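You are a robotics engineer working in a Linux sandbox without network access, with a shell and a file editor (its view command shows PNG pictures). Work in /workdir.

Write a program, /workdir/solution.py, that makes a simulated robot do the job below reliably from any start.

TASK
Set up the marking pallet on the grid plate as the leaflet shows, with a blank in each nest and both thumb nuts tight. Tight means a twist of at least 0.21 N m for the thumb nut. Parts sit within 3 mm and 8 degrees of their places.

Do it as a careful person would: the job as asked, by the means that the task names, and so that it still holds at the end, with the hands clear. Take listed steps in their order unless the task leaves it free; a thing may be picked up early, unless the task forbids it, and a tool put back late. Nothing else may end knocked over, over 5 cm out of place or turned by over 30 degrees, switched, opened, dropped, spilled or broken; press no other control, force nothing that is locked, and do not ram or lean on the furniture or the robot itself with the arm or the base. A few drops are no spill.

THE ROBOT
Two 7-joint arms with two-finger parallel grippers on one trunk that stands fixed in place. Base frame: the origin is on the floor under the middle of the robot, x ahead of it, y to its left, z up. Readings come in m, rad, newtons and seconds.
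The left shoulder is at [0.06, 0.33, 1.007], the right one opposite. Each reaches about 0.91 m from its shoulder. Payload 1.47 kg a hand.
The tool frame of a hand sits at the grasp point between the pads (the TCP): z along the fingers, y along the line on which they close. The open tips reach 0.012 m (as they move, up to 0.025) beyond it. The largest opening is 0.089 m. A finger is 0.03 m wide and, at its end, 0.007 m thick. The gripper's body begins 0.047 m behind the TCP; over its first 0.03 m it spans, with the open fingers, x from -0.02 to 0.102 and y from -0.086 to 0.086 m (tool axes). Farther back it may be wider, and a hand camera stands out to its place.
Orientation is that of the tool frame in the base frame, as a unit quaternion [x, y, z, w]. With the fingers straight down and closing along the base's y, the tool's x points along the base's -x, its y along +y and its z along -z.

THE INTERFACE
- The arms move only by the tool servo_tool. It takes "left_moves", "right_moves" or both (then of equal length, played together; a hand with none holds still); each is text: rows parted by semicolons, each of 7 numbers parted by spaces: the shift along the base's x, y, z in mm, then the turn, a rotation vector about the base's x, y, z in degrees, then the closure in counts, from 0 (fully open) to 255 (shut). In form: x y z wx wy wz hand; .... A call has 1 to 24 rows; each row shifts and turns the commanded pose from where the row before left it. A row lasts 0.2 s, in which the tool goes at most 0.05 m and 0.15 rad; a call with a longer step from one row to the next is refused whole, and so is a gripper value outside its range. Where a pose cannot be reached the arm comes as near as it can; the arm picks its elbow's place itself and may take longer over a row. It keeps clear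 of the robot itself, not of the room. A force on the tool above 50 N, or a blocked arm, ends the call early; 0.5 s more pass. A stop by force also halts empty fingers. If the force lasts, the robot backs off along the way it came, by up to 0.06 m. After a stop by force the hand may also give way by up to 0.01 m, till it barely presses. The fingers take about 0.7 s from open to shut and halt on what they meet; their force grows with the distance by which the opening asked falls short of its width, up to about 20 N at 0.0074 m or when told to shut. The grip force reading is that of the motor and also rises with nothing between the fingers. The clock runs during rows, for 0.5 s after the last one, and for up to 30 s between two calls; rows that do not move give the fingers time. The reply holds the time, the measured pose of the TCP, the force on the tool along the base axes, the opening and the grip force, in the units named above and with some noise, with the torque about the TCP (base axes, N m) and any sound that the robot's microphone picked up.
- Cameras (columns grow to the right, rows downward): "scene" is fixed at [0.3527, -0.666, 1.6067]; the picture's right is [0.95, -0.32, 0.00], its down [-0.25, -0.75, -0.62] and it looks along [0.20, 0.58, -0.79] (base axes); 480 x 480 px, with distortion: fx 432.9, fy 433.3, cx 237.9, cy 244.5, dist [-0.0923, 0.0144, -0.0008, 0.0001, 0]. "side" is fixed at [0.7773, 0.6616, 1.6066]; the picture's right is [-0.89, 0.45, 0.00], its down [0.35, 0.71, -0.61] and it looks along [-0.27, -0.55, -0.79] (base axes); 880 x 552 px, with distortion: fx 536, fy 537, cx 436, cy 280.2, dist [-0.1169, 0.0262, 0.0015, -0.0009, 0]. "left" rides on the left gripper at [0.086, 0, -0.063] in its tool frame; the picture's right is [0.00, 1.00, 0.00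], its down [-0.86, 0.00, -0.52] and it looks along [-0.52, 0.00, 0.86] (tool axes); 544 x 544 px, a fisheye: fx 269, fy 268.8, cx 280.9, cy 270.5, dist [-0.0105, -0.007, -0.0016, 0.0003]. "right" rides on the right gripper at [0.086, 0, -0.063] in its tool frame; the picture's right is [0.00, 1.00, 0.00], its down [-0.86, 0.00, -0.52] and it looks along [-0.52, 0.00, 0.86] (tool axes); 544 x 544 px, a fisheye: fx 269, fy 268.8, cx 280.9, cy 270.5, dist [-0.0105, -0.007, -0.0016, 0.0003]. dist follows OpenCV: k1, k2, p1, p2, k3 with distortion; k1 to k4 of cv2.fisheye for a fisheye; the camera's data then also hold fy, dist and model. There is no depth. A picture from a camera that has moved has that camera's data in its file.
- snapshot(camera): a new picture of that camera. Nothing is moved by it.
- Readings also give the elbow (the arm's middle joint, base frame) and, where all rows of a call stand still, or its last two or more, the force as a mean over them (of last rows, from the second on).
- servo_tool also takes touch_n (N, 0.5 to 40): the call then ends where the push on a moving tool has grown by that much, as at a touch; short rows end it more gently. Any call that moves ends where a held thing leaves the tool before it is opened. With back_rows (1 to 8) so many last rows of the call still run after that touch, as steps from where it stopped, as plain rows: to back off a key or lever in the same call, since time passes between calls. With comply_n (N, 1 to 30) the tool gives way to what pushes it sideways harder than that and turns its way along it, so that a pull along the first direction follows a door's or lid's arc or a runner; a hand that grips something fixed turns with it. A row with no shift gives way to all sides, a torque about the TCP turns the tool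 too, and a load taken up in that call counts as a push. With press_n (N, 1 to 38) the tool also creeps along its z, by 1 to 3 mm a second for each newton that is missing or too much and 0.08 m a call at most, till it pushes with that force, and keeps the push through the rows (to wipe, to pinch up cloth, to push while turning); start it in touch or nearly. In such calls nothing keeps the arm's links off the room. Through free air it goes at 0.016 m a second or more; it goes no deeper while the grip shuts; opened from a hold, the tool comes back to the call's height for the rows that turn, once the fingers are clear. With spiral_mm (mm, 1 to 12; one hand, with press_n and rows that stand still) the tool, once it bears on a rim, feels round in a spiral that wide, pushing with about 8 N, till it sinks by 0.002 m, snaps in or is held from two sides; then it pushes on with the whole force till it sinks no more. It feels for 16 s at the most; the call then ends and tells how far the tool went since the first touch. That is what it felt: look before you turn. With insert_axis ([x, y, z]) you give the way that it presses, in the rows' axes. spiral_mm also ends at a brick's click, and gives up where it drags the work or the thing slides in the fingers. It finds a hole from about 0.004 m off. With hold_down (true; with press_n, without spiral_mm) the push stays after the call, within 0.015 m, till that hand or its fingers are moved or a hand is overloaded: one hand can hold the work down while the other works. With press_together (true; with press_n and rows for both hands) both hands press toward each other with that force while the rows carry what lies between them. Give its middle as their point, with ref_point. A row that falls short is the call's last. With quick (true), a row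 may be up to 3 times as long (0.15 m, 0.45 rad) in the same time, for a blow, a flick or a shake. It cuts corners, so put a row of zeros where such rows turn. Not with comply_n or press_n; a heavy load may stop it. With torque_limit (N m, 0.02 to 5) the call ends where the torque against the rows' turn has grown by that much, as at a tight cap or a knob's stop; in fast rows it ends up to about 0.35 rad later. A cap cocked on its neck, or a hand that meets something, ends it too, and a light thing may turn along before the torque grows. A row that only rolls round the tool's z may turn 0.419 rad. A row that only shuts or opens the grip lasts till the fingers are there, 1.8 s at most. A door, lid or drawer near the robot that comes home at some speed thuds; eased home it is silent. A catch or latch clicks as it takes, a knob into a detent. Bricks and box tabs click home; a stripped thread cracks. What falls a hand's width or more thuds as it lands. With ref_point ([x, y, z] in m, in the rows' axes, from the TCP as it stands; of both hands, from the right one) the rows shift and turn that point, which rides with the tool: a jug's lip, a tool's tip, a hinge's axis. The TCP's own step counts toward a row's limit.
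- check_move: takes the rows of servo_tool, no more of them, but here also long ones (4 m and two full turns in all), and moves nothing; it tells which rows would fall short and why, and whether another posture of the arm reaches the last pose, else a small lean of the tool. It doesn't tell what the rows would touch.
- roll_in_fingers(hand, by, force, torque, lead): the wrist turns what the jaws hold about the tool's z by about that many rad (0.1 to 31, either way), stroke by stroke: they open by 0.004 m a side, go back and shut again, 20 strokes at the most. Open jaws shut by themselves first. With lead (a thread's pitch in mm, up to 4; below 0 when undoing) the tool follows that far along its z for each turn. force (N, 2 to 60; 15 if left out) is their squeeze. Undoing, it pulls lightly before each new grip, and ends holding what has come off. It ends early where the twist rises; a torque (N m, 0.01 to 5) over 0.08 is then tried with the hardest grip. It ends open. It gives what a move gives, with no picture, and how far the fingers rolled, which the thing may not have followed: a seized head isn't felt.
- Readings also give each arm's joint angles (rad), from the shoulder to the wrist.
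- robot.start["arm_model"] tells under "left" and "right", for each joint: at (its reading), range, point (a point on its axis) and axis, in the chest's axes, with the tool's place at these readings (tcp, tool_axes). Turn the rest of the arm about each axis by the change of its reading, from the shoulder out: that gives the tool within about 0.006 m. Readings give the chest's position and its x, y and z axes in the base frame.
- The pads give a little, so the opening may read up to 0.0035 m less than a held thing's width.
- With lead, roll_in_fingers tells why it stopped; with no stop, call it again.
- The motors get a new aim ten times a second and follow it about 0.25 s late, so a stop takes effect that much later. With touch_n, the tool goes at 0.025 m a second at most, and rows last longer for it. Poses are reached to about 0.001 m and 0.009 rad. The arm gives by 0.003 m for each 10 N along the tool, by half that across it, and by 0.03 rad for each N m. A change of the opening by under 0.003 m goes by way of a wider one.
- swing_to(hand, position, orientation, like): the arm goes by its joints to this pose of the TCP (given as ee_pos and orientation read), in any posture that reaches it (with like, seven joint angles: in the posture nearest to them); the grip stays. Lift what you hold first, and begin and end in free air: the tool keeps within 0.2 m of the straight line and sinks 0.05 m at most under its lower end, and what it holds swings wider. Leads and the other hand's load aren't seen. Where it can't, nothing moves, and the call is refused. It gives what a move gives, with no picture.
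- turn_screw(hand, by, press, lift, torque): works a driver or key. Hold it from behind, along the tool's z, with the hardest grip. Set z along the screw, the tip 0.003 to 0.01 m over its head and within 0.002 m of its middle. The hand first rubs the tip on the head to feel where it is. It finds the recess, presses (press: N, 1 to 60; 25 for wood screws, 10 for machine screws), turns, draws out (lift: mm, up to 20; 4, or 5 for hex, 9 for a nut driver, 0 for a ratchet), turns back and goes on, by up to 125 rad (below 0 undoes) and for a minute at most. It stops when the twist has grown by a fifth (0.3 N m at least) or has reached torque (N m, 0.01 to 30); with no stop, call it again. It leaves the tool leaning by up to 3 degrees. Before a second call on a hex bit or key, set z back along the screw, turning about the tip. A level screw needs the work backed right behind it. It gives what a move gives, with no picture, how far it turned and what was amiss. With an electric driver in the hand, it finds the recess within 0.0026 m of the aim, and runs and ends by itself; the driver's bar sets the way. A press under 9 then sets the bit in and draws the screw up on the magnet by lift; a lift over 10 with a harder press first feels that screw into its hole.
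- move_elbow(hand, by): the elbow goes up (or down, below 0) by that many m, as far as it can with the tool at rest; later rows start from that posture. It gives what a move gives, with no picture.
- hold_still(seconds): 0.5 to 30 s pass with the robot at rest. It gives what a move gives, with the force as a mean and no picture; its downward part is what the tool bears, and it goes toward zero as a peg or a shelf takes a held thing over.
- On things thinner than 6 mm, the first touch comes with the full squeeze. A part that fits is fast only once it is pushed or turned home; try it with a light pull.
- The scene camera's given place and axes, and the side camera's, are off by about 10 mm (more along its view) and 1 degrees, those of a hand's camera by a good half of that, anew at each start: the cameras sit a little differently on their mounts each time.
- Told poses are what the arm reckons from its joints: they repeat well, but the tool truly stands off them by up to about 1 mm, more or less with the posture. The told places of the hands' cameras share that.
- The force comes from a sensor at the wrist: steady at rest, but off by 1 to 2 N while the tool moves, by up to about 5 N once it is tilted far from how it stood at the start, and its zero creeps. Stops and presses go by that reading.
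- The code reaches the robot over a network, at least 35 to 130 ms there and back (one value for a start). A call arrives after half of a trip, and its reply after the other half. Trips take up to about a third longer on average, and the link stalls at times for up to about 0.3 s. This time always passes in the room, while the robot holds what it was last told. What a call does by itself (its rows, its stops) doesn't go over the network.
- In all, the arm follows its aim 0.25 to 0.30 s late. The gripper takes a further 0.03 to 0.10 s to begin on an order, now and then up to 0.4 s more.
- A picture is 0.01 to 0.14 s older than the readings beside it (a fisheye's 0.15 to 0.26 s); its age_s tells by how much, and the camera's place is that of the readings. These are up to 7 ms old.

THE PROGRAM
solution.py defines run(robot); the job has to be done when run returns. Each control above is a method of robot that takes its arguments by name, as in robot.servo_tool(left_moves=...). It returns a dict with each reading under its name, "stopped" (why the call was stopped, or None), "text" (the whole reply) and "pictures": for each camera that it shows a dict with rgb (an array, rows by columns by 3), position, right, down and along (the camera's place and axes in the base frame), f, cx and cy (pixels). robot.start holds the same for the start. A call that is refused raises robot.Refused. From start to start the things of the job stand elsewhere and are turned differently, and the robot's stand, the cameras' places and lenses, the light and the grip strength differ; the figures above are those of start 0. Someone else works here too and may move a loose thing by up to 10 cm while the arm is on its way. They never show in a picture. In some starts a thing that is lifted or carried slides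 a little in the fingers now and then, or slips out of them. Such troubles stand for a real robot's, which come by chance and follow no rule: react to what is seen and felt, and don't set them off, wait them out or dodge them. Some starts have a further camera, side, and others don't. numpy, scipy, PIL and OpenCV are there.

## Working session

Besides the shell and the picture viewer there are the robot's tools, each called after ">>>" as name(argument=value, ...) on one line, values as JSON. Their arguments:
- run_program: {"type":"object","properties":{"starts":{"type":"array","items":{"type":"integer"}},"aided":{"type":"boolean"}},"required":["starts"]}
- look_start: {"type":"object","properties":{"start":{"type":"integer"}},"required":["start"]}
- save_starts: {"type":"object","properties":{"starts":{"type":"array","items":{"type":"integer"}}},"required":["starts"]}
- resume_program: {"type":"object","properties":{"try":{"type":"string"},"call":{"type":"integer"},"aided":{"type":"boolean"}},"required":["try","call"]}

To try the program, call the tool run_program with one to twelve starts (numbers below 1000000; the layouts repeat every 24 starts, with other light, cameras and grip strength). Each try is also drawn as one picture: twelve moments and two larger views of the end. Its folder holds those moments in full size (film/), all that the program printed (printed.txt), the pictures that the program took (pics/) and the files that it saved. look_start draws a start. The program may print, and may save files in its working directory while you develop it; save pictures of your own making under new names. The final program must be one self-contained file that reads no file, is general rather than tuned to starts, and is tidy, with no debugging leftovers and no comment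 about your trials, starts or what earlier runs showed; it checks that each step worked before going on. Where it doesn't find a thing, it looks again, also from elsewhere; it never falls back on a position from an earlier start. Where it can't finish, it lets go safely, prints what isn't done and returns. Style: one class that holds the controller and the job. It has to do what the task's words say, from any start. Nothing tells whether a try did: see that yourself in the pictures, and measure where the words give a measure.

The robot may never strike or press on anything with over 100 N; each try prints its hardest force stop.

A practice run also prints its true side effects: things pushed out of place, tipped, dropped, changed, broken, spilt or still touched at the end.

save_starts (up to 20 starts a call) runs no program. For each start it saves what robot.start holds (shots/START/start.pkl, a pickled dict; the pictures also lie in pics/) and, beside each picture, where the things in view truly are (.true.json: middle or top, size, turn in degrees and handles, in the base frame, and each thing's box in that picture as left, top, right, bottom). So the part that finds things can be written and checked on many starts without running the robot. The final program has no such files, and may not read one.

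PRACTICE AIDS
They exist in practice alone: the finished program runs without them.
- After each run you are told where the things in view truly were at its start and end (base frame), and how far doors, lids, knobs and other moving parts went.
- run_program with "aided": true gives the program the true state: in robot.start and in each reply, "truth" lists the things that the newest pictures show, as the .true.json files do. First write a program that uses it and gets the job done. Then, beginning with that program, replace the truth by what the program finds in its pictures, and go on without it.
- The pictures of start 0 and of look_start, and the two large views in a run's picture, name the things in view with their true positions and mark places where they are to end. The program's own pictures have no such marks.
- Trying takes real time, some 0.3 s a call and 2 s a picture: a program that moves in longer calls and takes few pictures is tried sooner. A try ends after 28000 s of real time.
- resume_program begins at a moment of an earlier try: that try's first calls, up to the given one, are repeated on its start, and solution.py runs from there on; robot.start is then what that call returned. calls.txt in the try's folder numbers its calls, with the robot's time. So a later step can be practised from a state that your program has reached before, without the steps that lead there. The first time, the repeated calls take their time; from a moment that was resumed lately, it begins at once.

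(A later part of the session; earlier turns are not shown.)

>>> run_program(starts=[120,121,122,125,127,130,131,133,139,142])

```text
start 120: the program ran to its end; ended at 856 s after 477 calls; force stops 0; side effects: none; picture: runs/020_start120/film.png
truly, at the start (base frame, m): grid plate middle [0.698, 0.04, 0.771], turned -90.0 degrees; locating pin middle [0.764, -0.153, 0.755], turned -127.0 degrees; locating pin middle [0.719, -0.379, 0.755], turned -43.0 degrees; locating pin middle [0.735, -0.282, 0.755], turned -116.0 degrees; locating pin middle [0.64, -0.231, 0.755], turned -162.0 degrees; locating pin middle [0.787, -0.228, 0.755], turned -30.0 degrees; locating pin middle [0.839, 0.067, 0.755], turned -94.0 degrees; camera target middle [0.858, -0.31, 0.753], turned -111.0 degrees; camera target middle [0.686, -0.152, 0.753], turned -34.0 degrees; round nest middle [0.807, 0.319, 0.747], turned -84.0 degrees; cylinder cap middle [0.58, 0.379, 0.75], turned 55.0 degrees; oblong nest middle [0.678, 0.402, 0.747], turned -52.0 degrees; spool cover middle [0.501, 0.436, 0.75], turned -5.0 degrees; hexagon nest middle [0.752, 0.238, 0.747], turned -92.0 degrees; gland blank middle [0.588, 0.31, 0.75], turned 91.0 degrees; marking mask middle [0.534, 0.095, 0.749], turned -93.0 degrees
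truly, at the end (base frame, m): grid plate middle [0.698, 0.04, 0.771], turned -90.0 degrees; locating pin middle [0.738, 0.115, 0.761], turned -125.0 degrees; locating pin middle [0.738, -0.035, 0.761], turned -11.0 degrees; locating pin middle [0.658, -0.035, 0.761], turned -84.0 degrees; locating pin middle [0.658, 0.04, 0.761], turned -146.0 degrees; locating pin middle [0.738, 0.04, 0.761], turned -11.0 degrees; locating pin middle [0.658, 0.115, 0.761], turned -96.0 degrees; camera target middle [0.658, -0.085, 0.76], turned -97.0 degrees; camera target middle [0.738, 0.165, 0.76], turned -9.0 degrees; round nest middle [0.698, 0.115, 0.767], turned -90.0 degrees; cylinder cap middle [0.699, 0.115, 0.777], turned 41.0 degrees; oblong nest middle [0.698, 0.04, 0.767], turned -89.0 degrees; spool cover middle [0.698, 0.039, 0.777], turned -89.0 degrees; hexagon nest middle [0.699, -0.035, 0.767], turned -90.0 degrees; gland blank middle [0.699, -0.036, 0.777], turned 30.0 degrees; marking mask middle [0.698, 0.04, 0.796], turned -90.0 degrees
The pallet is set up and both thumb nuts are tight.

start 121: the program ran to its end; ended at 953 s after 458 calls; force stops 0; side effects: none; picture: runs/020_start121/film.png
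truly, at the start (base frame, m): grid plate middle [0.612, 0.112, 0.771], turned 85.0 degrees; locating pin middle [0.625, -0.129, 0.755], turned 151.0 degrees; locating pin middle [0.507, -0.041, 0.755], turned -16.0 degrees; locating pin middle [0.463, -0.077, 0.755], turned -24.0 degrees; locating pin middle [0.769, -0.127, 0.755], turned -47.0 degrees; locating pin middle [0.632, -0.284, 0.755], turned -37.0 degrees; locating pin middle [0.434, -0.209, 0.755], turned 69.0 degrees; camera target middle [0.494, -0.276, 0.753], turned 45.0 degrees; camera target middle [0.707, -0.162, 0.753], turned -36.0 degrees; round nest middle [0.757, 0.429, 0.747], turned -107.0 degrees; cylinder cap middle [0.635, 0.441, 0.75], turned 48.0 degrees; oblong nest middle [0.835, 0.537, 0.747], turned -115.0 degrees; spool cover middle [0.47, 0.425, 0.75], turned 52.0 degrees; hexagon nest middle [0.609, 0.352, 0.747], turned 66.0 degrees; gland blank middle [0.559, 0.45, 0.75], turned -46.0 degrees; marking mask middle [0.465, 0.227, 0.749], turned 97.0 degrees
truly, at the end (base frame, m): grid plate middle [0.612, 0.112, 0.771], turned 85.0 degrees; locating pin middle [0.652, 0.109, 0.761], turned 175.0 degrees; locating pin middle [0.646, 0.034, 0.761], turned 90.0 degrees; locating pin middle [0.566, 0.041, 0.761], turned -27.0 degrees; locating pin middle [0.572, 0.116, 0.761], turned -20.0 degrees; locating pin middle [0.632, -0.284, 0.755], turned -37.0 degrees; locating pin middle [0.538, -0.099, 0.77], turned 71.0 degrees; camera target middle [0.494, -0.276, 0.753], turned 45.0 degrees; camera target middle [0.707, -0.162, 0.753], turned -36.0 degrees; round nest middle [0.757, 0.429, 0.747], turned -107.0 degrees; cylinder cap middle [0.635, 0.441, 0.75], turned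 48.0 degrees; oblong nest middle [0.835, 0.537, 0.747], turned -115.0 degrees; spool cover middle [0.47, 0.425, 0.75], turned 52.0 degrees; hexagon nest middle [0.609, 0.352, 0.747], turned 66.0 degrees; gland blank middle [0.559, 0.45, 0.75], turned -46.0 degrees; marking mask middle [0.465, 0.227, 0.749], turned 97.0 degrees
Not done: pin, pin, spacer, spacer, target, target, round nest, oblong nest, hexagon nest, round blank, oblong blank, hexagon blank, mask, nut, nut

start 122: the program ran to its end; ended at 974 s after 546 calls; force stops 1, the hardest at 50 N; side effects: none; picture: runs/020_start122/film.png
truly, at the start (base frame, m): grid plate middle [0.643, 0.097, 0.771], turned -89.0 degrees; locating pin middle [0.762, -0.023, 0.755], turned 118.0 degrees; locating pin middle [0.575, -0.272, 0.755], turned 19.0 degrees; locating pin middle [0.588, -0.2, 0.755], turned -166.0 degrees; locating pin middle [0.83, -0.227, 0.755], turned -173.0 degrees; locating pin middle [0.564, -0.085, 0.755], turned 56.0 degrees; locating pin middle [0.684, -0.153, 0.755], turned -25.0 degrees; camera target middle [0.565, -0.223, 0.753], turned 113.0 degrees; camera target middle [0.553, -0.135, 0.753], turned -28.0 degrees; round nest middle [0.546, 0.345, 0.747], turned -176.0 degrees; cylinder cap middle [0.738, 0.375, 0.75], turned 126.0 degrees; oblong nest middle [0.585, 0.451, 0.747], turned 82.0 degrees; spool cover middle [0.448, 0.359, 0.75], turned 129.0 degrees; hexagon nest middle [0.77, 0.171, 0.747], turned 13.0 degrees; gland blank middle [0.728, 0.284, 0.75], turned 113.0 degrees; marking mask middle [0.524, 0.103, 0.749], turned -89.0 degrees
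truly, at the end (base frame, m): grid plate middle [0.641, 0.095, 0.771], turned -89.0 degrees; locating pin middle [0.601, 0.169, 0.761], turned 134.0 degrees; locating pin middle [0.603, 0.019, 0.761], turned 52.0 degrees; locating pin middle [0.682, 0.095, 0.761], turned -147.0 degrees; locating pin middle [0.683, 0.02, 0.761], turned -155.0 degrees; locating pin middle [0.681, 0.17, 0.761], turned 87.0 degrees; locating pin middle [0.602, 0.094, 0.761], turned -68.0 degrees; camera target middle [0.603, -0.03, 0.76], turned -147.0 degrees; camera target middle [0.679, 0.22, 0.76], turned -42.0 degrees; round nest middle [0.641, 0.169, 0.767], turned -89.0 degrees; cylinder cap middle [0.641, 0.169, 0.777], turned 111.0 degrees; oblong nest middle [0.642, 0.094, 0.767], turned 91.0 degrees; spool cover middle [0.643, 0.094, 0.777], turned 91.0 degrees; hexagon nest middle [0.643, 0.02, 0.767], turned 91.0 degrees; gland blank middle [0.644, 0.019, 0.777], turned 91.0 degrees; marking mask middle [0.642, 0.095, 0.796], turned -89.0 degrees
The pallet is set up and both thumb nuts are tight.

start 125: the program ran to its end; ended at 819 s after 461 calls; force stops 0; side effects: none; picture: runs/020_start125/film.png
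truly, at the start (base frame, m): grid plate middle [0.607, 0.021, 0.771], turned -85.0 degrees; locating pin middle [0.591, -0.349, 0.755], turned 43.0 degrees; locating pin middle [0.469, -0.409, 0.755], turned 27.0 degrees; locating pin middle [0.577, -0.164, 0.755], turned 32.0 degrees; locating pin middle [0.69, -0.377, 0.755], turned -8.0 degrees; locating pin middle [0.5, -0.157, 0.755], turned -92.0 degrees; locating pin middle [0.556, -0.408, 0.755], turned 93.0 degrees; camera target middle [0.669, -0.167, 0.753], turned -13.0 degrees; camera target middle [0.423, -0.019, 0.753], turned 173.0 degrees; round nest middle [0.762, 0.089, 0.747], turned 176.0 degrees; cylinder cap middle [0.538, 0.299, 0.75], turned 165.0 degrees; oblong nest middle [0.774, 0.429, 0.747], turned -10.0 degrees; spool cover middle [0.605, 0.275, 0.75], turned -37.0 degrees; hexagon nest middle [0.744, 0.247, 0.747], turned -61.0 degrees; gland blank middle [0.58, 0.392, 0.75], turned -138.0 degrees; marking mask middle [0.486, 0.023, 0.749], turned -89.0 degrees
truly, at the end (base frame, m): grid plate middle [0.608, 0.021, 0.771], turned -85.0 degrees; locating pin middle [0.568, 0.018, 0.761], turned 79.0 degrees; locating pin middle [0.655, -0.05, 0.761], turned 83.0 degrees; locating pin middle [0.641, 0.1, 0.761], turned 51.0 degrees; locating pin middle [0.648, 0.025, 0.761], turned 27.0 degrees; locating pin middle [0.561, 0.093, 0.761], turned -143.0 degrees; locating pin middle [0.575, -0.057, 0.761], turned 143.0 degrees; camera target middle [0.58, -0.107, 0.76], turned -9.0 degrees; camera target middle [0.636, 0.15, 0.76], turned -165.0 degrees; round nest middle [0.601, 0.096, 0.767], turned -85.0 degrees; cylinder cap middle [0.602, 0.095, 0.777], turned 140.0 degrees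; oblong nest middle [0.608, 0.021, 0.767], turned -85.0 degrees; spool cover middle [0.609, 0.02, 0.777], turned -85.0 degrees; hexagon nest middle [0.615, -0.054, 0.767], turned -85.0 degrees; gland blank middle [0.616, -0.054, 0.777], turned 155.0 degrees; marking mask middle [0.608, 0.022, 0.796], turned -85.0 degrees
The pallet is set up and both thumb nuts are tight.

start 127: the program ran to its end; ended at 937 s after 514 calls; force stops 0; side effects: none; picture: runs/020_start127/film.png
truly, at the start (base frame, m): grid plate middle [0.645, 0.131, 0.771], turned -86.0 degrees; locating pin middle [0.711, -0.213, 0.755], turned -80.0 degrees; locating pin middle [0.614, -0.041, 0.755], turned 88.0 degrees; locating pin middle [0.63, -0.133, 0.755], turned -116.0 degrees; locating pin middle [0.788, -0.167, 0.755], turned 107.0 degrees; locating pin middle [0.516, -0.347, 0.755], turned 83.0 degrees; locating pin middle [0.718, -0.135, 0.755], turned -53.0 degrees; camera target middle [0.667, -0.145, 0.753], turned -127.0 degrees; camera target middle [0.724, -0.09, 0.753], turned 75.0 degrees; round nest middle [0.793, 0.376, 0.747], turned -7.0 degrees; cylinder cap middle [0.505, 0.481, 0.75], turned -157.0 degrees; oblong nest middle [0.608, 0.464, 0.747], turned 1.0 degrees; spool cover middle [0.495, 0.365, 0.75], turned -111.0 degrees; hexagon nest middle [0.662, 0.347, 0.747], turned 71.0 degrees; gland blank middle [0.487, 0.297, 0.75], turned 110.0 degrees; marking mask middle [0.464, 0.069, 0.749], turned -85.0 degrees
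truly, at the end (base frame, m): grid plate middle [0.645, 0.132, 0.771], turned -87.0 degrees; locating pin middle [0.61, 0.054, 0.761], turned -61.0 degrees; locating pin middle [0.601, 0.204, 0.761], turned 163.0 degrees; locating pin middle [0.681, 0.209, 0.761], turned -80.0 degrees; locating pin middle [0.686, 0.134, 0.761], turned 127.0 degrees; locating pin middle [0.69, 0.059, 0.761], turned 116.0 degrees; locating pin middle [0.606, 0.129, 0.761], turned -18.0 degrees; camera target middle [0.613, 0.005, 0.76], turned -109.0 degrees; camera target middle [0.678, 0.259, 0.76], turned 85.0 degrees; round nest middle [0.642, 0.206, 0.767], turned -87.0 degrees; cylinder cap middle [0.642, 0.206, 0.777], turned 176.0 degrees; oblong nest middle [0.646, 0.131, 0.767], turned -87.0 degrees; spool cover middle [0.647, 0.132, 0.777], turned -87.0 degrees; hexagon nest middle [0.65, 0.056, 0.767], turned 93.0 degrees; gland blank middle [0.651, 0.056, 0.777], turned 93.0 degrees; marking mask middle [0.646, 0.131, 0.796], turned -87.0 degrees
The pallet is set up and both thumb nuts are tight.

start 130: the program ran to its end; ended at 926 s after 509 calls; force stops 0; side effects: none; picture: runs/020_start130/film.png
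truly, at the start (base frame, m): grid plate middle [0.659, 0.206, 0.771], turned -92.0 degrees; locating pin middle [0.587, -0.11, 0.755], turned -165.0 degrees; locating pin middle [0.432, 0.126, 0.755], turned 50.0 degrees; locating pin middle [0.582, -0.179, 0.755], turned 127.0 degrees; locating pin middle [0.796, -0.177, 0.755], turned 48.0 degrees; locating pin middle [0.708, 0.022, 0.755], turned -123.0 degrees; locating pin middle [0.449, 0.084, 0.755], turned -108.0 degrees; camera target middle [0.437, 0.049, 0.753], turned 146.0 degrees; camera target middle [0.628, -0.028, 0.753], turned 10.0 degrees; round nest middle [0.778, 0.276, 0.747], turned -14.0 degrees; cylinder cap middle [0.686, 0.505, 0.75], turned -18.0 degrees; oblong nest middle [0.86, 0.517, 0.747], turned 35.0 degrees; spool cover middle [0.489, 0.402, 0.75], turned -134.0 degrees; hexagon nest middle [0.616, 0.412, 0.747], turned -91.0 degrees; gland blank middle [0.561, 0.593, 0.75], turned -35.0 degrees; marking mask middle [0.524, 0.138, 0.749], turned -102.0 degrees
truly, at the end (base frame, m): grid plate middle [0.658, 0.206, 0.771], turned -91.0 degrees; locating pin middle [0.698, 0.205, 0.761], turned -148.0 degrees; locating pin middle [0.62, 0.282, 0.761], turned 77.0 degrees; locating pin middle [0.616, 0.132, 0.761], turned 151.0 degrees; locating pin middle [0.696, 0.13, 0.761], turned 59.0 degrees; locating pin middle [0.7, 0.28, 0.761], turned -103.0 degrees; locating pin middle [0.618, 0.207, 0.761], turned -35.0 degrees; camera target middle [0.615, 0.082, 0.76], turned 155.0 degrees; camera target middle [0.701, 0.33, 0.76], turned 40.0 degrees; round nest middle [0.66, 0.281, 0.767], turned -91.0 degrees; cylinder cap middle [0.661, 0.281, 0.777], turned -35.0 degrees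; oblong nest middle [0.659, 0.206, 0.767], turned 89.0 degrees; spool cover middle [0.659, 0.206, 0.777], turned -91.0 degrees; hexagon nest middle [0.657, 0.131, 0.767], turned -91.0 degrees; gland blank middle [0.657, 0.131, 0.777], turned -91.0 degrees; marking mask middle [0.658, 0.206, 0.796], turned -92.0 degrees
The pallet is set up and both thumb nuts are tight.

start 131: the program ran to its end; ended at 885 s after 442 calls; force stops 0; side effects: none; picture: runs/020_start131/film.png
truly, at the start (base frame, m): grid plate middle [0.672, 0.127, 0.771], turned -89.0 degrees; locating pin middle [0.55, -0.37, 0.755], turned -95.0 degrees; locating pin middle [0.814, 0.032, 0.755], turned -125.0 degrees; locating pin middle [0.916, -0.176, 0.755], turned 99.0 degrees; locating pin middle [0.657, -0.345, 0.755], turned 55.0 degrees; locating pin middle [0.561, -0.033, 0.755], turned 24.0 degrees; locating pin middle [0.734, -0.294, 0.755], turned -99.0 degrees; camera target middle [0.696, -0.132, 0.753], turned 178.0 degrees; camera target middle [0.607, -0.362, 0.753], turned 137.0 degrees; round nest middle [0.508, 0.373, 0.747], turned -161.0 degrees; cylinder cap middle [0.872, 0.368, 0.75], turned 51.0 degrees; oblong nest middle [0.693, 0.487, 0.747], turned -106.0 degrees; spool cover middle [0.593, 0.448, 0.75], turned -4.0 degrees; hexagon nest middle [0.85, 0.473, 0.747], turned -47.0 degrees; gland blank middle [0.742, 0.362, 0.75], turned 35.0 degrees; marking mask middle [0.546, 0.15, 0.749], turned -88.0 degrees
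truly, at the end (base frame, m): grid plate middle [0.672, 0.127, 0.771], turned -89.0 degrees; locating pin middle [0.714, 0.052, 0.761], turned -65.0 degrees; locating pin middle [0.712, 0.202, 0.761], turned -123.0 degrees; locating pin middle [0.633, 0.126, 0.761], turned 115.0 degrees; locating pin middle [0.634, 0.051, 0.761], turned 87.0 degrees; locating pin middle [0.632, 0.201, 0.761], turned 38.0 degrees; locating pin middle [0.712, 0.128, 0.761], turned -69.0 degrees; camera target middle [0.711, 0.253, 0.76], turned -151.0 degrees; camera target middle [0.634, 0.002, 0.76], turned 167.0 degrees; round nest middle [0.672, 0.202, 0.767], turned -89.0 degrees; cylinder cap middle [0.872, 0.368, 0.75], turned 51.0 degrees; oblong nest middle [0.695, 0.215, 0.782], turned -93.0 degrees; spool cover middle [0.593, 0.448, 0.75], turned -4.0 degrees; hexagon nest middle [0.85, 0.473, 0.747], turned -47.0 degrees; gland blank middle [0.742, 0.362, 0.75], turned 35.0 degrees; marking mask middle [0.546, 0.15, 0.749], turned -88.0 degrees
Not done: oblong nest, hexagon nest, round blank, oblong blank, hexagon blank, mask, nut, nut

start 133: the program ran to its end; ended at 807 s after 468 calls; force stops 0; side effects: none; picture: runs/020_start133/film.png
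truly, at the start (base frame, m): grid plate middle [0.648, -0.01, 0.771], turned -90.0 degrees; locating pin middle [0.703, -0.193, 0.755], turned -121.0 degrees; locating pin middle [0.624, -0.2, 0.755], turned -36.0 degrees; locating pin middle [0.651, -0.281, 0.755], turned -95.0 degrees; locating pin middle [0.774, -0.192, 0.755], turned -80.0 degrees; locating pin middle [0.448, -0.076, 0.755], turned -48.0 degrees; locating pin middle [0.612, -0.266, 0.755], turned -136.0 degrees; camera target middle [0.739, -0.198, 0.753], turned 86.0 degrees; camera target middle [0.667, -0.21, 0.753], turned -119.0 degrees; round nest middle [0.648, 0.254, 0.747], turned -23.0 degrees; cylinder cap middle [0.467, 0.206, 0.75], turned 159.0 degrees; oblong nest middle [0.529, 0.349, 0.747], turned 69.0 degrees; spool cover middle [0.731, 0.33, 0.75], turned 101.0 degrees; hexagon nest middle [0.775, 0.165, 0.747], turned 2.0 degrees; gland blank middle [0.524, 0.25, 0.75], turned 172.0 degrees; marking mask middle [0.513, -0.012, 0.749], turned -92.0 degrees
truly, at the end (base frame, m): grid plate middle [0.647, -0.01, 0.771], turned -90.0 degrees; locating pin middle [0.688, 0.065, 0.761], turned -104.0 degrees; locating pin middle [0.608, -0.01, 0.761], turned -24.0 degrees; locating pin middle [0.687, -0.085, 0.761], turned -79.0 degrees; locating pin middle [0.688, -0.01, 0.761], turned -64.0 degrees; locating pin middle [0.608, 0.065, 0.761], turned -51.0 degrees; locating pin middle [0.607, -0.085, 0.761], turned -101.0 degrees; camera target middle [0.687, 0.115, 0.76], turned 101.0 degrees; camera target middle [0.607, -0.135, 0.76], turned -119.0 degrees; round nest middle [0.648, 0.064, 0.767], turned -90.0 degrees; cylinder cap middle [0.648, 0.064, 0.777],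 turned 145.0 degrees; oblong nest middle [0.648, -0.01, 0.767], turned 90.0 degrees; spool cover middle [0.649, -0.011, 0.777], turned 90.0 degrees; hexagon nest middle [0.648, -0.085, 0.767], turned 90.0 degrees; gland blank middle [0.648, -0.085, 0.777], turned 90.0 degrees; marking mask middle [0.648, -0.01, 0.796], turned -90.0 degrees
The pallet is set up and both thumb nuts are tight.

start 139: the program ran to its end; ended at 320 s after 170 calls; force stops 0; side effects: none; picture: runs/020_start139/film.png
truly, at the start (base frame, m): grid plate middle [0.512, 0.063, 0.771], turned 10.0 degrees; locating pin middle [0.567, -0.096, 0.755], turned 89.0 degrees; locating pin middle [0.694, -0.039, 0.755], turned -30.0 degrees; locating pin middle [0.518, -0.132, 0.755], turned -161.0 degrees; locating pin middle [0.566, -0.194, 0.755], turned -133.0 degrees; locating pin middle [0.409, -0.334, 0.755], turned 175.0 degrees; locating pin middle [0.689, -0.003, 0.755], turned 131.0 degrees; camera target middle [0.768, -0.092, 0.753], turned -84.0 degrees; camera target middle [0.557, -0.244, 0.753], turned -164.0 degrees; round nest middle [0.556, 0.375, 0.747], turned 96.0 degrees; cylinder cap middle [0.471, 0.208, 0.75], turned 89.0 degrees; oblong nest middle [0.699, 0.495, 0.747], turned 3.0 degrees; spool cover middle [0.702, 0.373, 0.75], turned -176.0 degrees; hexagon nest middle [0.568, 0.259, 0.747], turned 69.0 degrees; gland blank middle [0.581, 0.475, 0.75], turned 60.0 degrees; marking mask middle [0.406, 0.327, 0.749], turned 93.0 degrees
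truly, at the end (base frame, m): grid plate middle [0.512, 0.063, 0.771], turned 10.0 degrees; locating pin middle [0.464, 0.045, 0.765], turned -172.0 degrees; locating pin middle [0.694, -0.039, 0.755], turned -30.0 degrees; locating pin middle [0.445, 0.011, 0.761], turned -151.0 degrees; locating pin middle [0.566, -0.194, 0.755], turned -133.0 degrees; locating pin middle [0.409, -0.334, 0.755], turned 175.0 degrees; locating pin middle [0.689, -0.003, 0.755], turned 131.0 degrees; camera target middle [0.768, -0.092, 0.753], turned -84.0 degrees; camera target middle [0.557, -0.244, 0.753], turned -164.0 degrees; round nest middle [0.556, 0.375, 0.747], turned 96.0 degrees; cylinder cap middle [0.471, 0.208, 0.75], turned 89.0 degrees; oblong nest middle [0.699, 0.495, 0.747], turned 3.0 degrees; spool cover middle [0.702, 0.373, 0.75], turned -176.0 degrees; hexagon nest middle [0.568, 0.259, 0.747], turned 69.0 degrees; gland blank middle [0.581, 0.475, 0.75], turned 60.0 degrees; marking mask middle [0.406, 0.327, 0.749], turned 93.0 degrees
Not done: pin, pin, pin, pin, pin, spacer, spacer, target, target, round nest, oblong nest, hexagon nest, round blank, oblong blank, hexagon blank, mask, nut, nut

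start 142: the program ran to its end; ended at 1366 s after 751 calls; force stops 0; side effects: none; picture: runs/020_start142/film.png
truly, at the start (base frame, m): grid plate middle [0.739, 0.108, 0.771], turned -85.0 degrees; locating pin middle [0.643, 0.039, 0.755], turned 140.0 degrees; locating pin middle [0.615, 0.115, 0.755], turned 173.0 degrees; locating pin middle [0.58, -0.079, 0.755], turned -32.0 degrees; locating pin middle [0.489, -0.141, 0.755], turned 83.0 degrees; locating pin middle [0.728, -0.231, 0.755], turned -52.0 degrees; locating pin middle [0.566, -0.31, 0.755], turned 151.0 degrees; camera target middle [0.669, -0.079, 0.753], turned 178.0 degrees; camera target middle [0.876, -0.178, 0.753], turned 141.0 degrees; round nest middle [0.611, 0.343, 0.747], turned 162.0 degrees; cylinder cap middle [0.523, 0.327, 0.75], turned 62.0 degrees; oblong nest middle [0.753, 0.442, 0.747], turned 81.0 degrees; spool cover middle [0.593, 0.507, 0.75], turned 72.0 degrees; hexagon nest middle [0.754, 0.338, 0.747], turned -52.0 degrees; gland blank middle [0.612, 0.184, 0.75], turned -2.0 degrees; marking mask middle [0.543, 0.09, 0.749], turned -90.0 degrees
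truly, at the end (base frame, m): grid plate middle [0.739, 0.109, 0.771], turned -85.0 degrees; locating pin middle [0.773, 0.186, 0.761], turned 157.0 degrees; locating pin middle [0.693, 0.18, 0.761], turned 174.0 degrees; locating pin middle [0.699, 0.105, 0.761], turned 4.0 degrees; locating pin middle [0.705, 0.03, 0.761], turned 104.0 degrees; locating pin middle [0.779, 0.111, 0.761], turned -6.0 degrees; locating pin middle [0.785, 0.037, 0.761], turned -175.0 degrees; camera target middle [0.769, 0.236, 0.76], turned -162.0 degrees; camera target middle [0.709, -0.019, 0.76], turned 147.0 degrees; round nest middle [0.733, 0.183, 0.767], turned 95.0 degrees; cylinder cap middle [0.734, 0.182, 0.777], turned 51.0 degrees; oblong nest middle [0.739, 0.108, 0.767], turned 94.0 degrees; spool cover middle [0.74, 0.108, 0.777], turned -86.0 degrees; hexagon nest middle [0.745, 0.033, 0.767], turned -85.0 degrees; gland blank middle [0.746, 0.033, 0.777], turned 35.0 degrees; marking mask middle [0.739, 0.109, 0.796], turned -85.0 degrees
Not done: nut
```

```bash
cd /workdir; sort -k6 -n mem.log | awk '{print $1,$4,$8}' | sort -k2 -n | tail -3; cat src/a_head.py src/b_const.py src/class.py
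```

```text
19:29:11 2635 1348
19:31:56 2636 1348
19:28:41 2639 1344
"""Set up the marking pallet on the grid plate as its leaflet shows.

Lengths are in metres and angles in radians.  Poses are 4x4 matrices.  A part's frame has its
origin in the middle of its foot and z up.  The plate's frame has its origin in the middle of its
top, x to the right and y to the back as seen from the side with the yellow stripe.
"""
from itertools import product
from types import SimpleNamespace as Record

import cv2
import numpy as np
from scipy import ndimage
from scipy.optimize import least_squares
from scipy.spatial import ConvexHull
from scipy.spatial.transform import Rotation

MM = 0.001
DEG = np.pi / 180
UP = np.array([0.0, 0.0, 1.0])
FIXED_POINT = 4096
HANDS = ("right", "left")
SIDE = {"right": -1, "left": 1}


def pose(position=(0, 0, 0), yaw=0.0, turn=None):
    """A pose from a position and either a yaw or a rotation vector."""
    result = np.eye(4)
    result[:3, :3] = Rotation.from_rotvec(UP * yaw if turn is None else turn).as_matrix()
    result[:3, 3] = position
    return result


def tool_pose(position, yaw, tilt):
    """The hand's pose with its camera toward yaw and its fingers leaning that way by tilt."""
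    out = np.array([np.cos(yaw), np.sin(yaw), 0.0])
    x, z = out * np.cos(tilt) + UP * np.sin(tilt), out * np.sin(tilt) - UP * np.cos(tilt)
    result = pose(position)
    result[:3, :3] = np.column_stack([x, np.cross(z, x), z])
    return result


def apply(transform, points):
    return np.asarray(points) @ transform[:3, :3].T + transform[:3, 3]


def inverse(transform):
    return np.linalg.inv(transform)


def yaw_of(transform):
    return np.arctan2(transform[1, 0] - transform[0, 1], transform[0, 0] + transform[1, 1])


def between(first, second, share):
    """The pose at some share of the way from one pose to another."""
    result = pose(turn=share * Rotation.from_matrix(second[:3, :3] @ first[:3, :3].T).as_rotvec()) @ first
    result[:3, 3] = first[:3, 3] + share * (second - first)[:3, 3]
    return result


def heading(tool):
    """The level direction in which a hand's camera stands out."""
    return np.arctan2(tool[..., 0, 1], -tool[..., 1, 1])


def wrap(angle, period=2 * np.pi):
    return (angle + period / 2) % period - period / 2


def norm(vectors):
    return np.linalg.norm(vectors, axis=-1)


def pack(image):
    """An image in fixed point, which halves its size."""
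    return np.int16(image * FIXED_POINT)


def unpack(image):
    return image / np.float32(FIXED_POINT) if image.dtype == np.int16 else image


def ring(diameter, z, at=(0, 0), sides=32):
    """The corners of a level regular polygon, from millimetres."""
    angles = (np.arange(sides) + 0.5) * 2 * np.pi / sides
    return MM * np.column_stack([at[0] + diameter / 2 * np.cos(angles),
                                 at[1] + diameter / 2 * np.sin(angles), np.full(sides, z)])


def rectangle(length, width, z, at=(0, 0)):
    """The corners of a level rectangle, from millimetres."""
    return MM * np.array([(at[0] + i * length / 2, at[1] + j * width / 2, z)
                          for i, j in ((1, 1), (-1, 1), (-1, -1), (1, -1))])


def solid(*outlines):
    """The convex body round some outlines: its corners and its faces' planes."""
    corners = np.array(list(dict.fromkeys(map(tuple, np.vstack(outlines)))))
    planes = ConvexHull(corners).equations
    _, distinct = np.unique(planes.round(5), axis=0, return_index=True)
    middle = (corners.min(0) + corners.max(0)) / 2
    return Record(corners=corners, planes=planes[distinct], middle=middle, radius=norm(corners - middle).max())


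def cylinder(diameter, low, high, bevel=0.0, at=(0, 0), sides=32):
    narrow = diameter - 2 * bevel
    return solid(ring(narrow, low, at, sides), ring(diameter, low + bevel, at, sides),
                 ring(diameter, high - bevel, at, sides), ring(narrow, high, at, sides))


def box(length, width, low, high, at=(0, 0), bevel=0.0):
    narrow = length - 2 * bevel, width - 2 * bevel
    return solid(rectangle(*narrow, low, at), rectangle(length, width, low + bevel, at),
                 rectangle(length, width, high - bevel, at), rectangle(*narrow, high, at))


def skin(body, spacing):
    """A convex body's corners and points about so far apart on the lines between them."""
    corners = body.corners
    points = [corners]
    for share in np.linspace(0, 0.5, int(norm(np.ptp(corners, axis=0)) / spacing / 2) + 2)[1:]:
        mixed = (corners[:, None] * share + corners * (1 - share)).reshape(-1, 3)
        points.append(mixed[(mixed @ body.planes[:, :3].T + body.planes[:, 3]).max(1) > -1e-6])
    points = np.vstack(points)
    _, distinct = np.unique(np.round(points / spacing), axis=0, return_index=True)
    return points[np.union1d(distinct, np.arange(len(corners)))]


def kind(solids, marks=(), period=0.0, colour=None, grips=(), two_sided=True, falls=(), leans=(), merit=0.35):
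    """A sort of part.

    solids and marks give its look.  period is its symmetry about z, 0 if it is round.  colour
    bounds its brightness, red over green and green over blue, as logarithms against the bench.
    Each grip is the jaws' direction in degrees, the width, and half the length and the heights of
    the face that they hold.  A two-sided part is the same upside down.  falls are the other ways
    it may lie on the flat and leans those on uneven ground, each a tilt about x after a spin about
    z in degrees.  merit is the likeness that a find must have.
    """
    def attitudes(angles):
        return [pose(turn=(tilt * DEG, 0, 0)) @ pose(yaw=spin * DEG) for tilt, spin in angles]

    corners = np.vstack([body.corners for body in solids])
    height, radius = corners[:, 2].max(), norm(corners[:, :2]).max()
    return Record(solids=solids, marks=marks, period=period, colour=colour, grips=grips, two_sided=two_sided,
                  attitudes=attitudes([(0, 0), *falls]), leans=attitudes(leans), merit=merit, corners=corners,
                  skin=np.vstack([skin(body, max(4 * MM, radius / 14)) for body in solids]),
                  height=height, radius=radius, middle=UP * height / 2)


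def round_part(solids, marks, colour, grip, merit=0.35):
    return kind(solids, marks, 0.0, colour, [grip], True, [(90, 0)], product((22, 45, 68), [0]), merit)


def nest(pocket, colour):
    return kind([box(50, 104, 0, 14)], [ring(11, 14, (0, -40)), ring(11, 14, (0, 40)), pocket], np.pi, colour,
                [(0, 50, 52, 0, 14)], False, [], product((12, 25), (0, 90)), 0.45)


# The hand camera's nominal place in the tool frame; its columns are right, down and along.
CAMERA_MOUNT = np.array([[0, -0.85608, -0.51683, 0.0862], [1, 0, 0, 0],
                         [0, -0.51683, 0.85608, -0.0632], [0, 0, 0, 1]])
BENCH = 0.74
PLATE_TOP = BENCH + 0.020
HOLES = [(25 * i, 40 * j) for i in range(-5, 6) for j in (-1, 0, 1) if j or abs(i) < 5]
STUDS = [(-125, 0), (125, 0)]

GREY = ((-1.1, 3), (-0.12, 0.12), (-0.15, 0.12))
DARK = ((-4, -0.5), (-0.1, 0.12), (-0.15, 0.12))
WHITE = ((0.1, 2), (-0.03, 0.07), (-0.04, 0.07))
BEIGE = ((-1, 1), (0.04, 0.16), (0.08, 0.3))
RED = ((-3, 1), (0.55, 3), (-0.25, 0.15))
ORANGE = ((-3, 1), (0.28, 1.0), (0.15, 1.0))
YELLOW = ((-3, 1), (0.08, 0.38), (0.42, 2))
GREEN = ((-3, 1), (-1.5, -0.18), (0.12, 1))
BLUE = ((-3, 1), (-2, -0.2), (-2, -0.22))
KINDS = {
    "plate": kind([box(290, 124, -16, 0)] + [cylinder(8, 0, 41, 1, at, 12) for at in STUDS],
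                  [ring(10.4, 0, at, 16) for at in HOLES], np.pi),
    "leaflet": kind([solid(rectangle(0, 420, 0), rectangle(0, 420, 0, (150, 0)), rectangle(0, 420, 275, (150, 0)))]),
    "pin": round_part([cylinder(10, 0, 30, 1.5, sides=24)], [ring(7, 30)], GREY, (0, 10, 0, 1.5, 28.5), 0.21),
    "spacer": round_part([cylinder(20, 0, 27.5)], [ring(9, 27.5)], BLUE, (0, 20, 0, 0, 27)),
    "target": kind([cylinder(20, 13, 27, 0.7), cylinder(10, 0, 13, 1.0)], [ring(15, 27), ring(6, 27)], 0.0, ORANGE,
                   [(0, 20, 0, 14, 26)], False, [(90, 0), (68, 0), (180, 0)], product((22, 45, 115, 145), [0])),
    "nut": round_part([cylinder(28, 0, 14, 1.0)], [ring(8, 14)], DARK, (0, 27.5, 2, 1, 13)),
    "round nest": nest(ring(37, 14), BEIGE),
    "oblong nest": nest(rectangle(29, 45, 14), WHITE),
    "hexagon nest": nest(ring(38.1, 14, sides=6), DARK),
    "round blank": round_part([cylinder(36, 0, 20, 0.7)], [], RED, (0, 36, 0, 1, 19)),
    "oblong blank": kind([box(28, 44, 0, 20, bevel=0.7)], [], np.pi, BLUE, [(0, 28, 21, 1, 19), (90, 44, 13, 1, 19)],
                         True, [(90, 0), (90, 90)], product((22, 45, 68), (0, 45, 90, 135)), 0.45),
    "hexagon blank": kind([cylinder(36.95, 0, 20, 0.7, sides=6)], [], np.pi / 3, YELLOW,
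                          [(0, 32, 9, 1, 19), (90, 37, 0, 1, 19)], True, [(90, 90)],
                          product((22, 45, 68), (0, 90)), 0.42),
    "mask": kind([box(284, 44, 0, 6)] + [box(120, 3, 6, 18, (0, y)) for y in (-20.5, 20.5)],
                 [ring(9, 6, at) for at in STUDS] + [rectangle(20, 22, 6, (x, 0)) for x in (-75, 0, 75)], np.pi,
                 GREEN, [(90, 44, 60, 0, 18)], False, [], [(6, 90), (25, 0)], 0.28),
}

IMAGE_CIRCLE = 284
FAINT_EDGE = 0.025
EDGE_NOISE = 0.8
FEWEST_HOLES = 16
WIDE_REACH, NEAR_REACH = (8, 6, 4, 3, 2, 1.5), (4, 3, 2, 1.5)
# The part of the bench that the job takes up: x from, x to, y from, y to.
WORK_AREA = (0.2, 1.0, -0.62, 0.72)

# The arm: shoulder to wrist at full stretch (less a margin), and the wrist's place behind the TCP.
STRETCH = 0.645
WRIST_BACK, WRIST_ASIDE = 0.2468, 0.076
FULL_OPENING = 0.0889
FARTHEST_LOOK = 0.5

# Height maps have cells of 1 mm.  A margin is its width in cells, its height and the cost of entering it.
MAP_CORNER, MAP_SIZE = np.array([0.1, -0.8]), (1000, 1600)
MAP_SPOTS = np.mgrid[0:MAP_SIZE[0]:4, 0:MAP_SIZE[1]:4].reshape(2, -1).T * MM + MAP_CORNER + 1.5 * MM
MARGINS = ((1, 1.5 * MM, np.inf), (3, 2.5 * MM, 1.5), (6, 4.5 * MM, 0.5), (12, 8 * MM, 0.2))
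BENCH_COLOUR = ((-0.7, 0.35), (-0.07, 0.07), (-0.08, 0.08))
CLUTTER_LEVELS = (0.002, 0.012, 0.022, 0.034, 0.05, 0.07, 0.095, 0.12)

TILTS = (0, 10, -10, 20, -20, 28, -28, 35, -35, 42, 49, 55, 62)
SKEWS = (10, -10, 20, -20, 30, -30)
PICK_GAPS = (0.016, 0.010, 0.006)
RELEASE_GAPS = (0.007, 0.004)
# Weights on a pose's entries: two poses are alike if they differ by under 1.
NEARNESS = np.tile([2.5, 2.5, 2.5, 30], 3)

# The leaflet's steps in their order: the kind, its place on the plate in mm, and how deep it goes in.
STEPS = ([("pin", (x, y, -14), 14) for x in (-75, 0, 75) for y in (-40, 40)]
         + [("spacer", (x, 0, 0), 41) for x in (-125, 125)]
         + [("target", (-125, 40, -13), 13), ("target", (125, -40, -13), 13)]
         + [(shape + " nest", (x, 0, 0), 16) for shape, x in (("round", -75), ("oblong", 0), ("hexagon", 75))]
         + [(shape + " blank", (x, 0, 7), 7) for shape, x in (("round", -75), ("oblong", 0), ("hexagon", 75))]
         + [("mask", (0, 0, 27.5), 13.5)] + [("nut", (x, 0, 34.5), 7) for x in (-125, 125)])
SEARCH_ORDER = ("mask", "round nest", "oblong nest", "hexagon nest", "round blank", "oblong blank", "hexagon blank",
                "target", "spacer", "nut", "pin")
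# Where the hands look from at first: x, y, z and the tilt in degrees.
SURVEY_POSES = {hand: ((0.46, inner, 0.91, 8), (0.66, inner, 0.89, 38), (0.68, outer, 0.89, 38), (0.48, outer, 0.91, 8))
                for hand, inner, outer in (("right", -0.10, -0.36), ("left", 0.16, 0.44))}
SEARCH_SPOTS = np.mgrid[0.32:0.9:0.18, -0.45:0.6:0.2].reshape(2, -1).T
LINE_OF_SIGHT = np.array([-0.27, 0, 1])
PARKING = (0.42, 0.56, 0.98)
PLAIN_POSTURE = [0.85, -0.4, -0.8, 2.2, -0.3, 1.1, 0.2]
MOST_ROWS = 24
TRAVEL_ASIDE, TRAVEL_ABOVE = 20, 0.012
GRIP_TOLERANCE = 0.0058
PRESS = 10
# How far the arm gives to a push across the tool, per newton.
GIVE = 0.15 * MM
# Where a part tries for its seat in turn: along and across the fingers.
PECKS = 1.3 * MM * np.array([(0, 0, 0), (1, 0, 0), (-1, 0, 0), (0, 1, 0), (0, -1, 0), (2, 0, 0), (-2, 0, 0)])
SEAT_TOLERANCE = 0.002
THREAD_PITCH, NUT_RUN = 1.25 * MM, 7 * MM
NUT_TURNING, MOST_TURNING = 41, 100
SNUG, JUST_TIGHT, TIGHT = 0.08, 0.235, 0.28
MOST_ATTEMPTS = 14
class PalletJob:
    """Finds the parts with the hand cameras and builds the pallet with both arms.

    A step that goes wrong raises RuntimeError; the part is then looked for or gripped anew.
    """

    def __init__(self, robot):
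        self.robot = robot
        self.now = robot.start
        chest, axes = np.array(self.now["chest position"]), np.array(self.now["chest axes"])
        self.shoulder = {hand: chest + self.now["arm_model"][hand]["point"][0] @ axes for hand in HANDS}
        self.mount = {hand: CAMERA_MOUNT for hand in HANDS}
        self.closure = {hand: 0 for hand in HANDS}
        self.refused = {hand: [] for hand in HANDS}
        self.hand_shapes = {}
        self.busy = None
        self.load = None
        self.plate = self.leaflet = self.bench = None
        self.parts = []
        self.clutter = np.full(MAP_SIZE, BENCH, np.float32)
```

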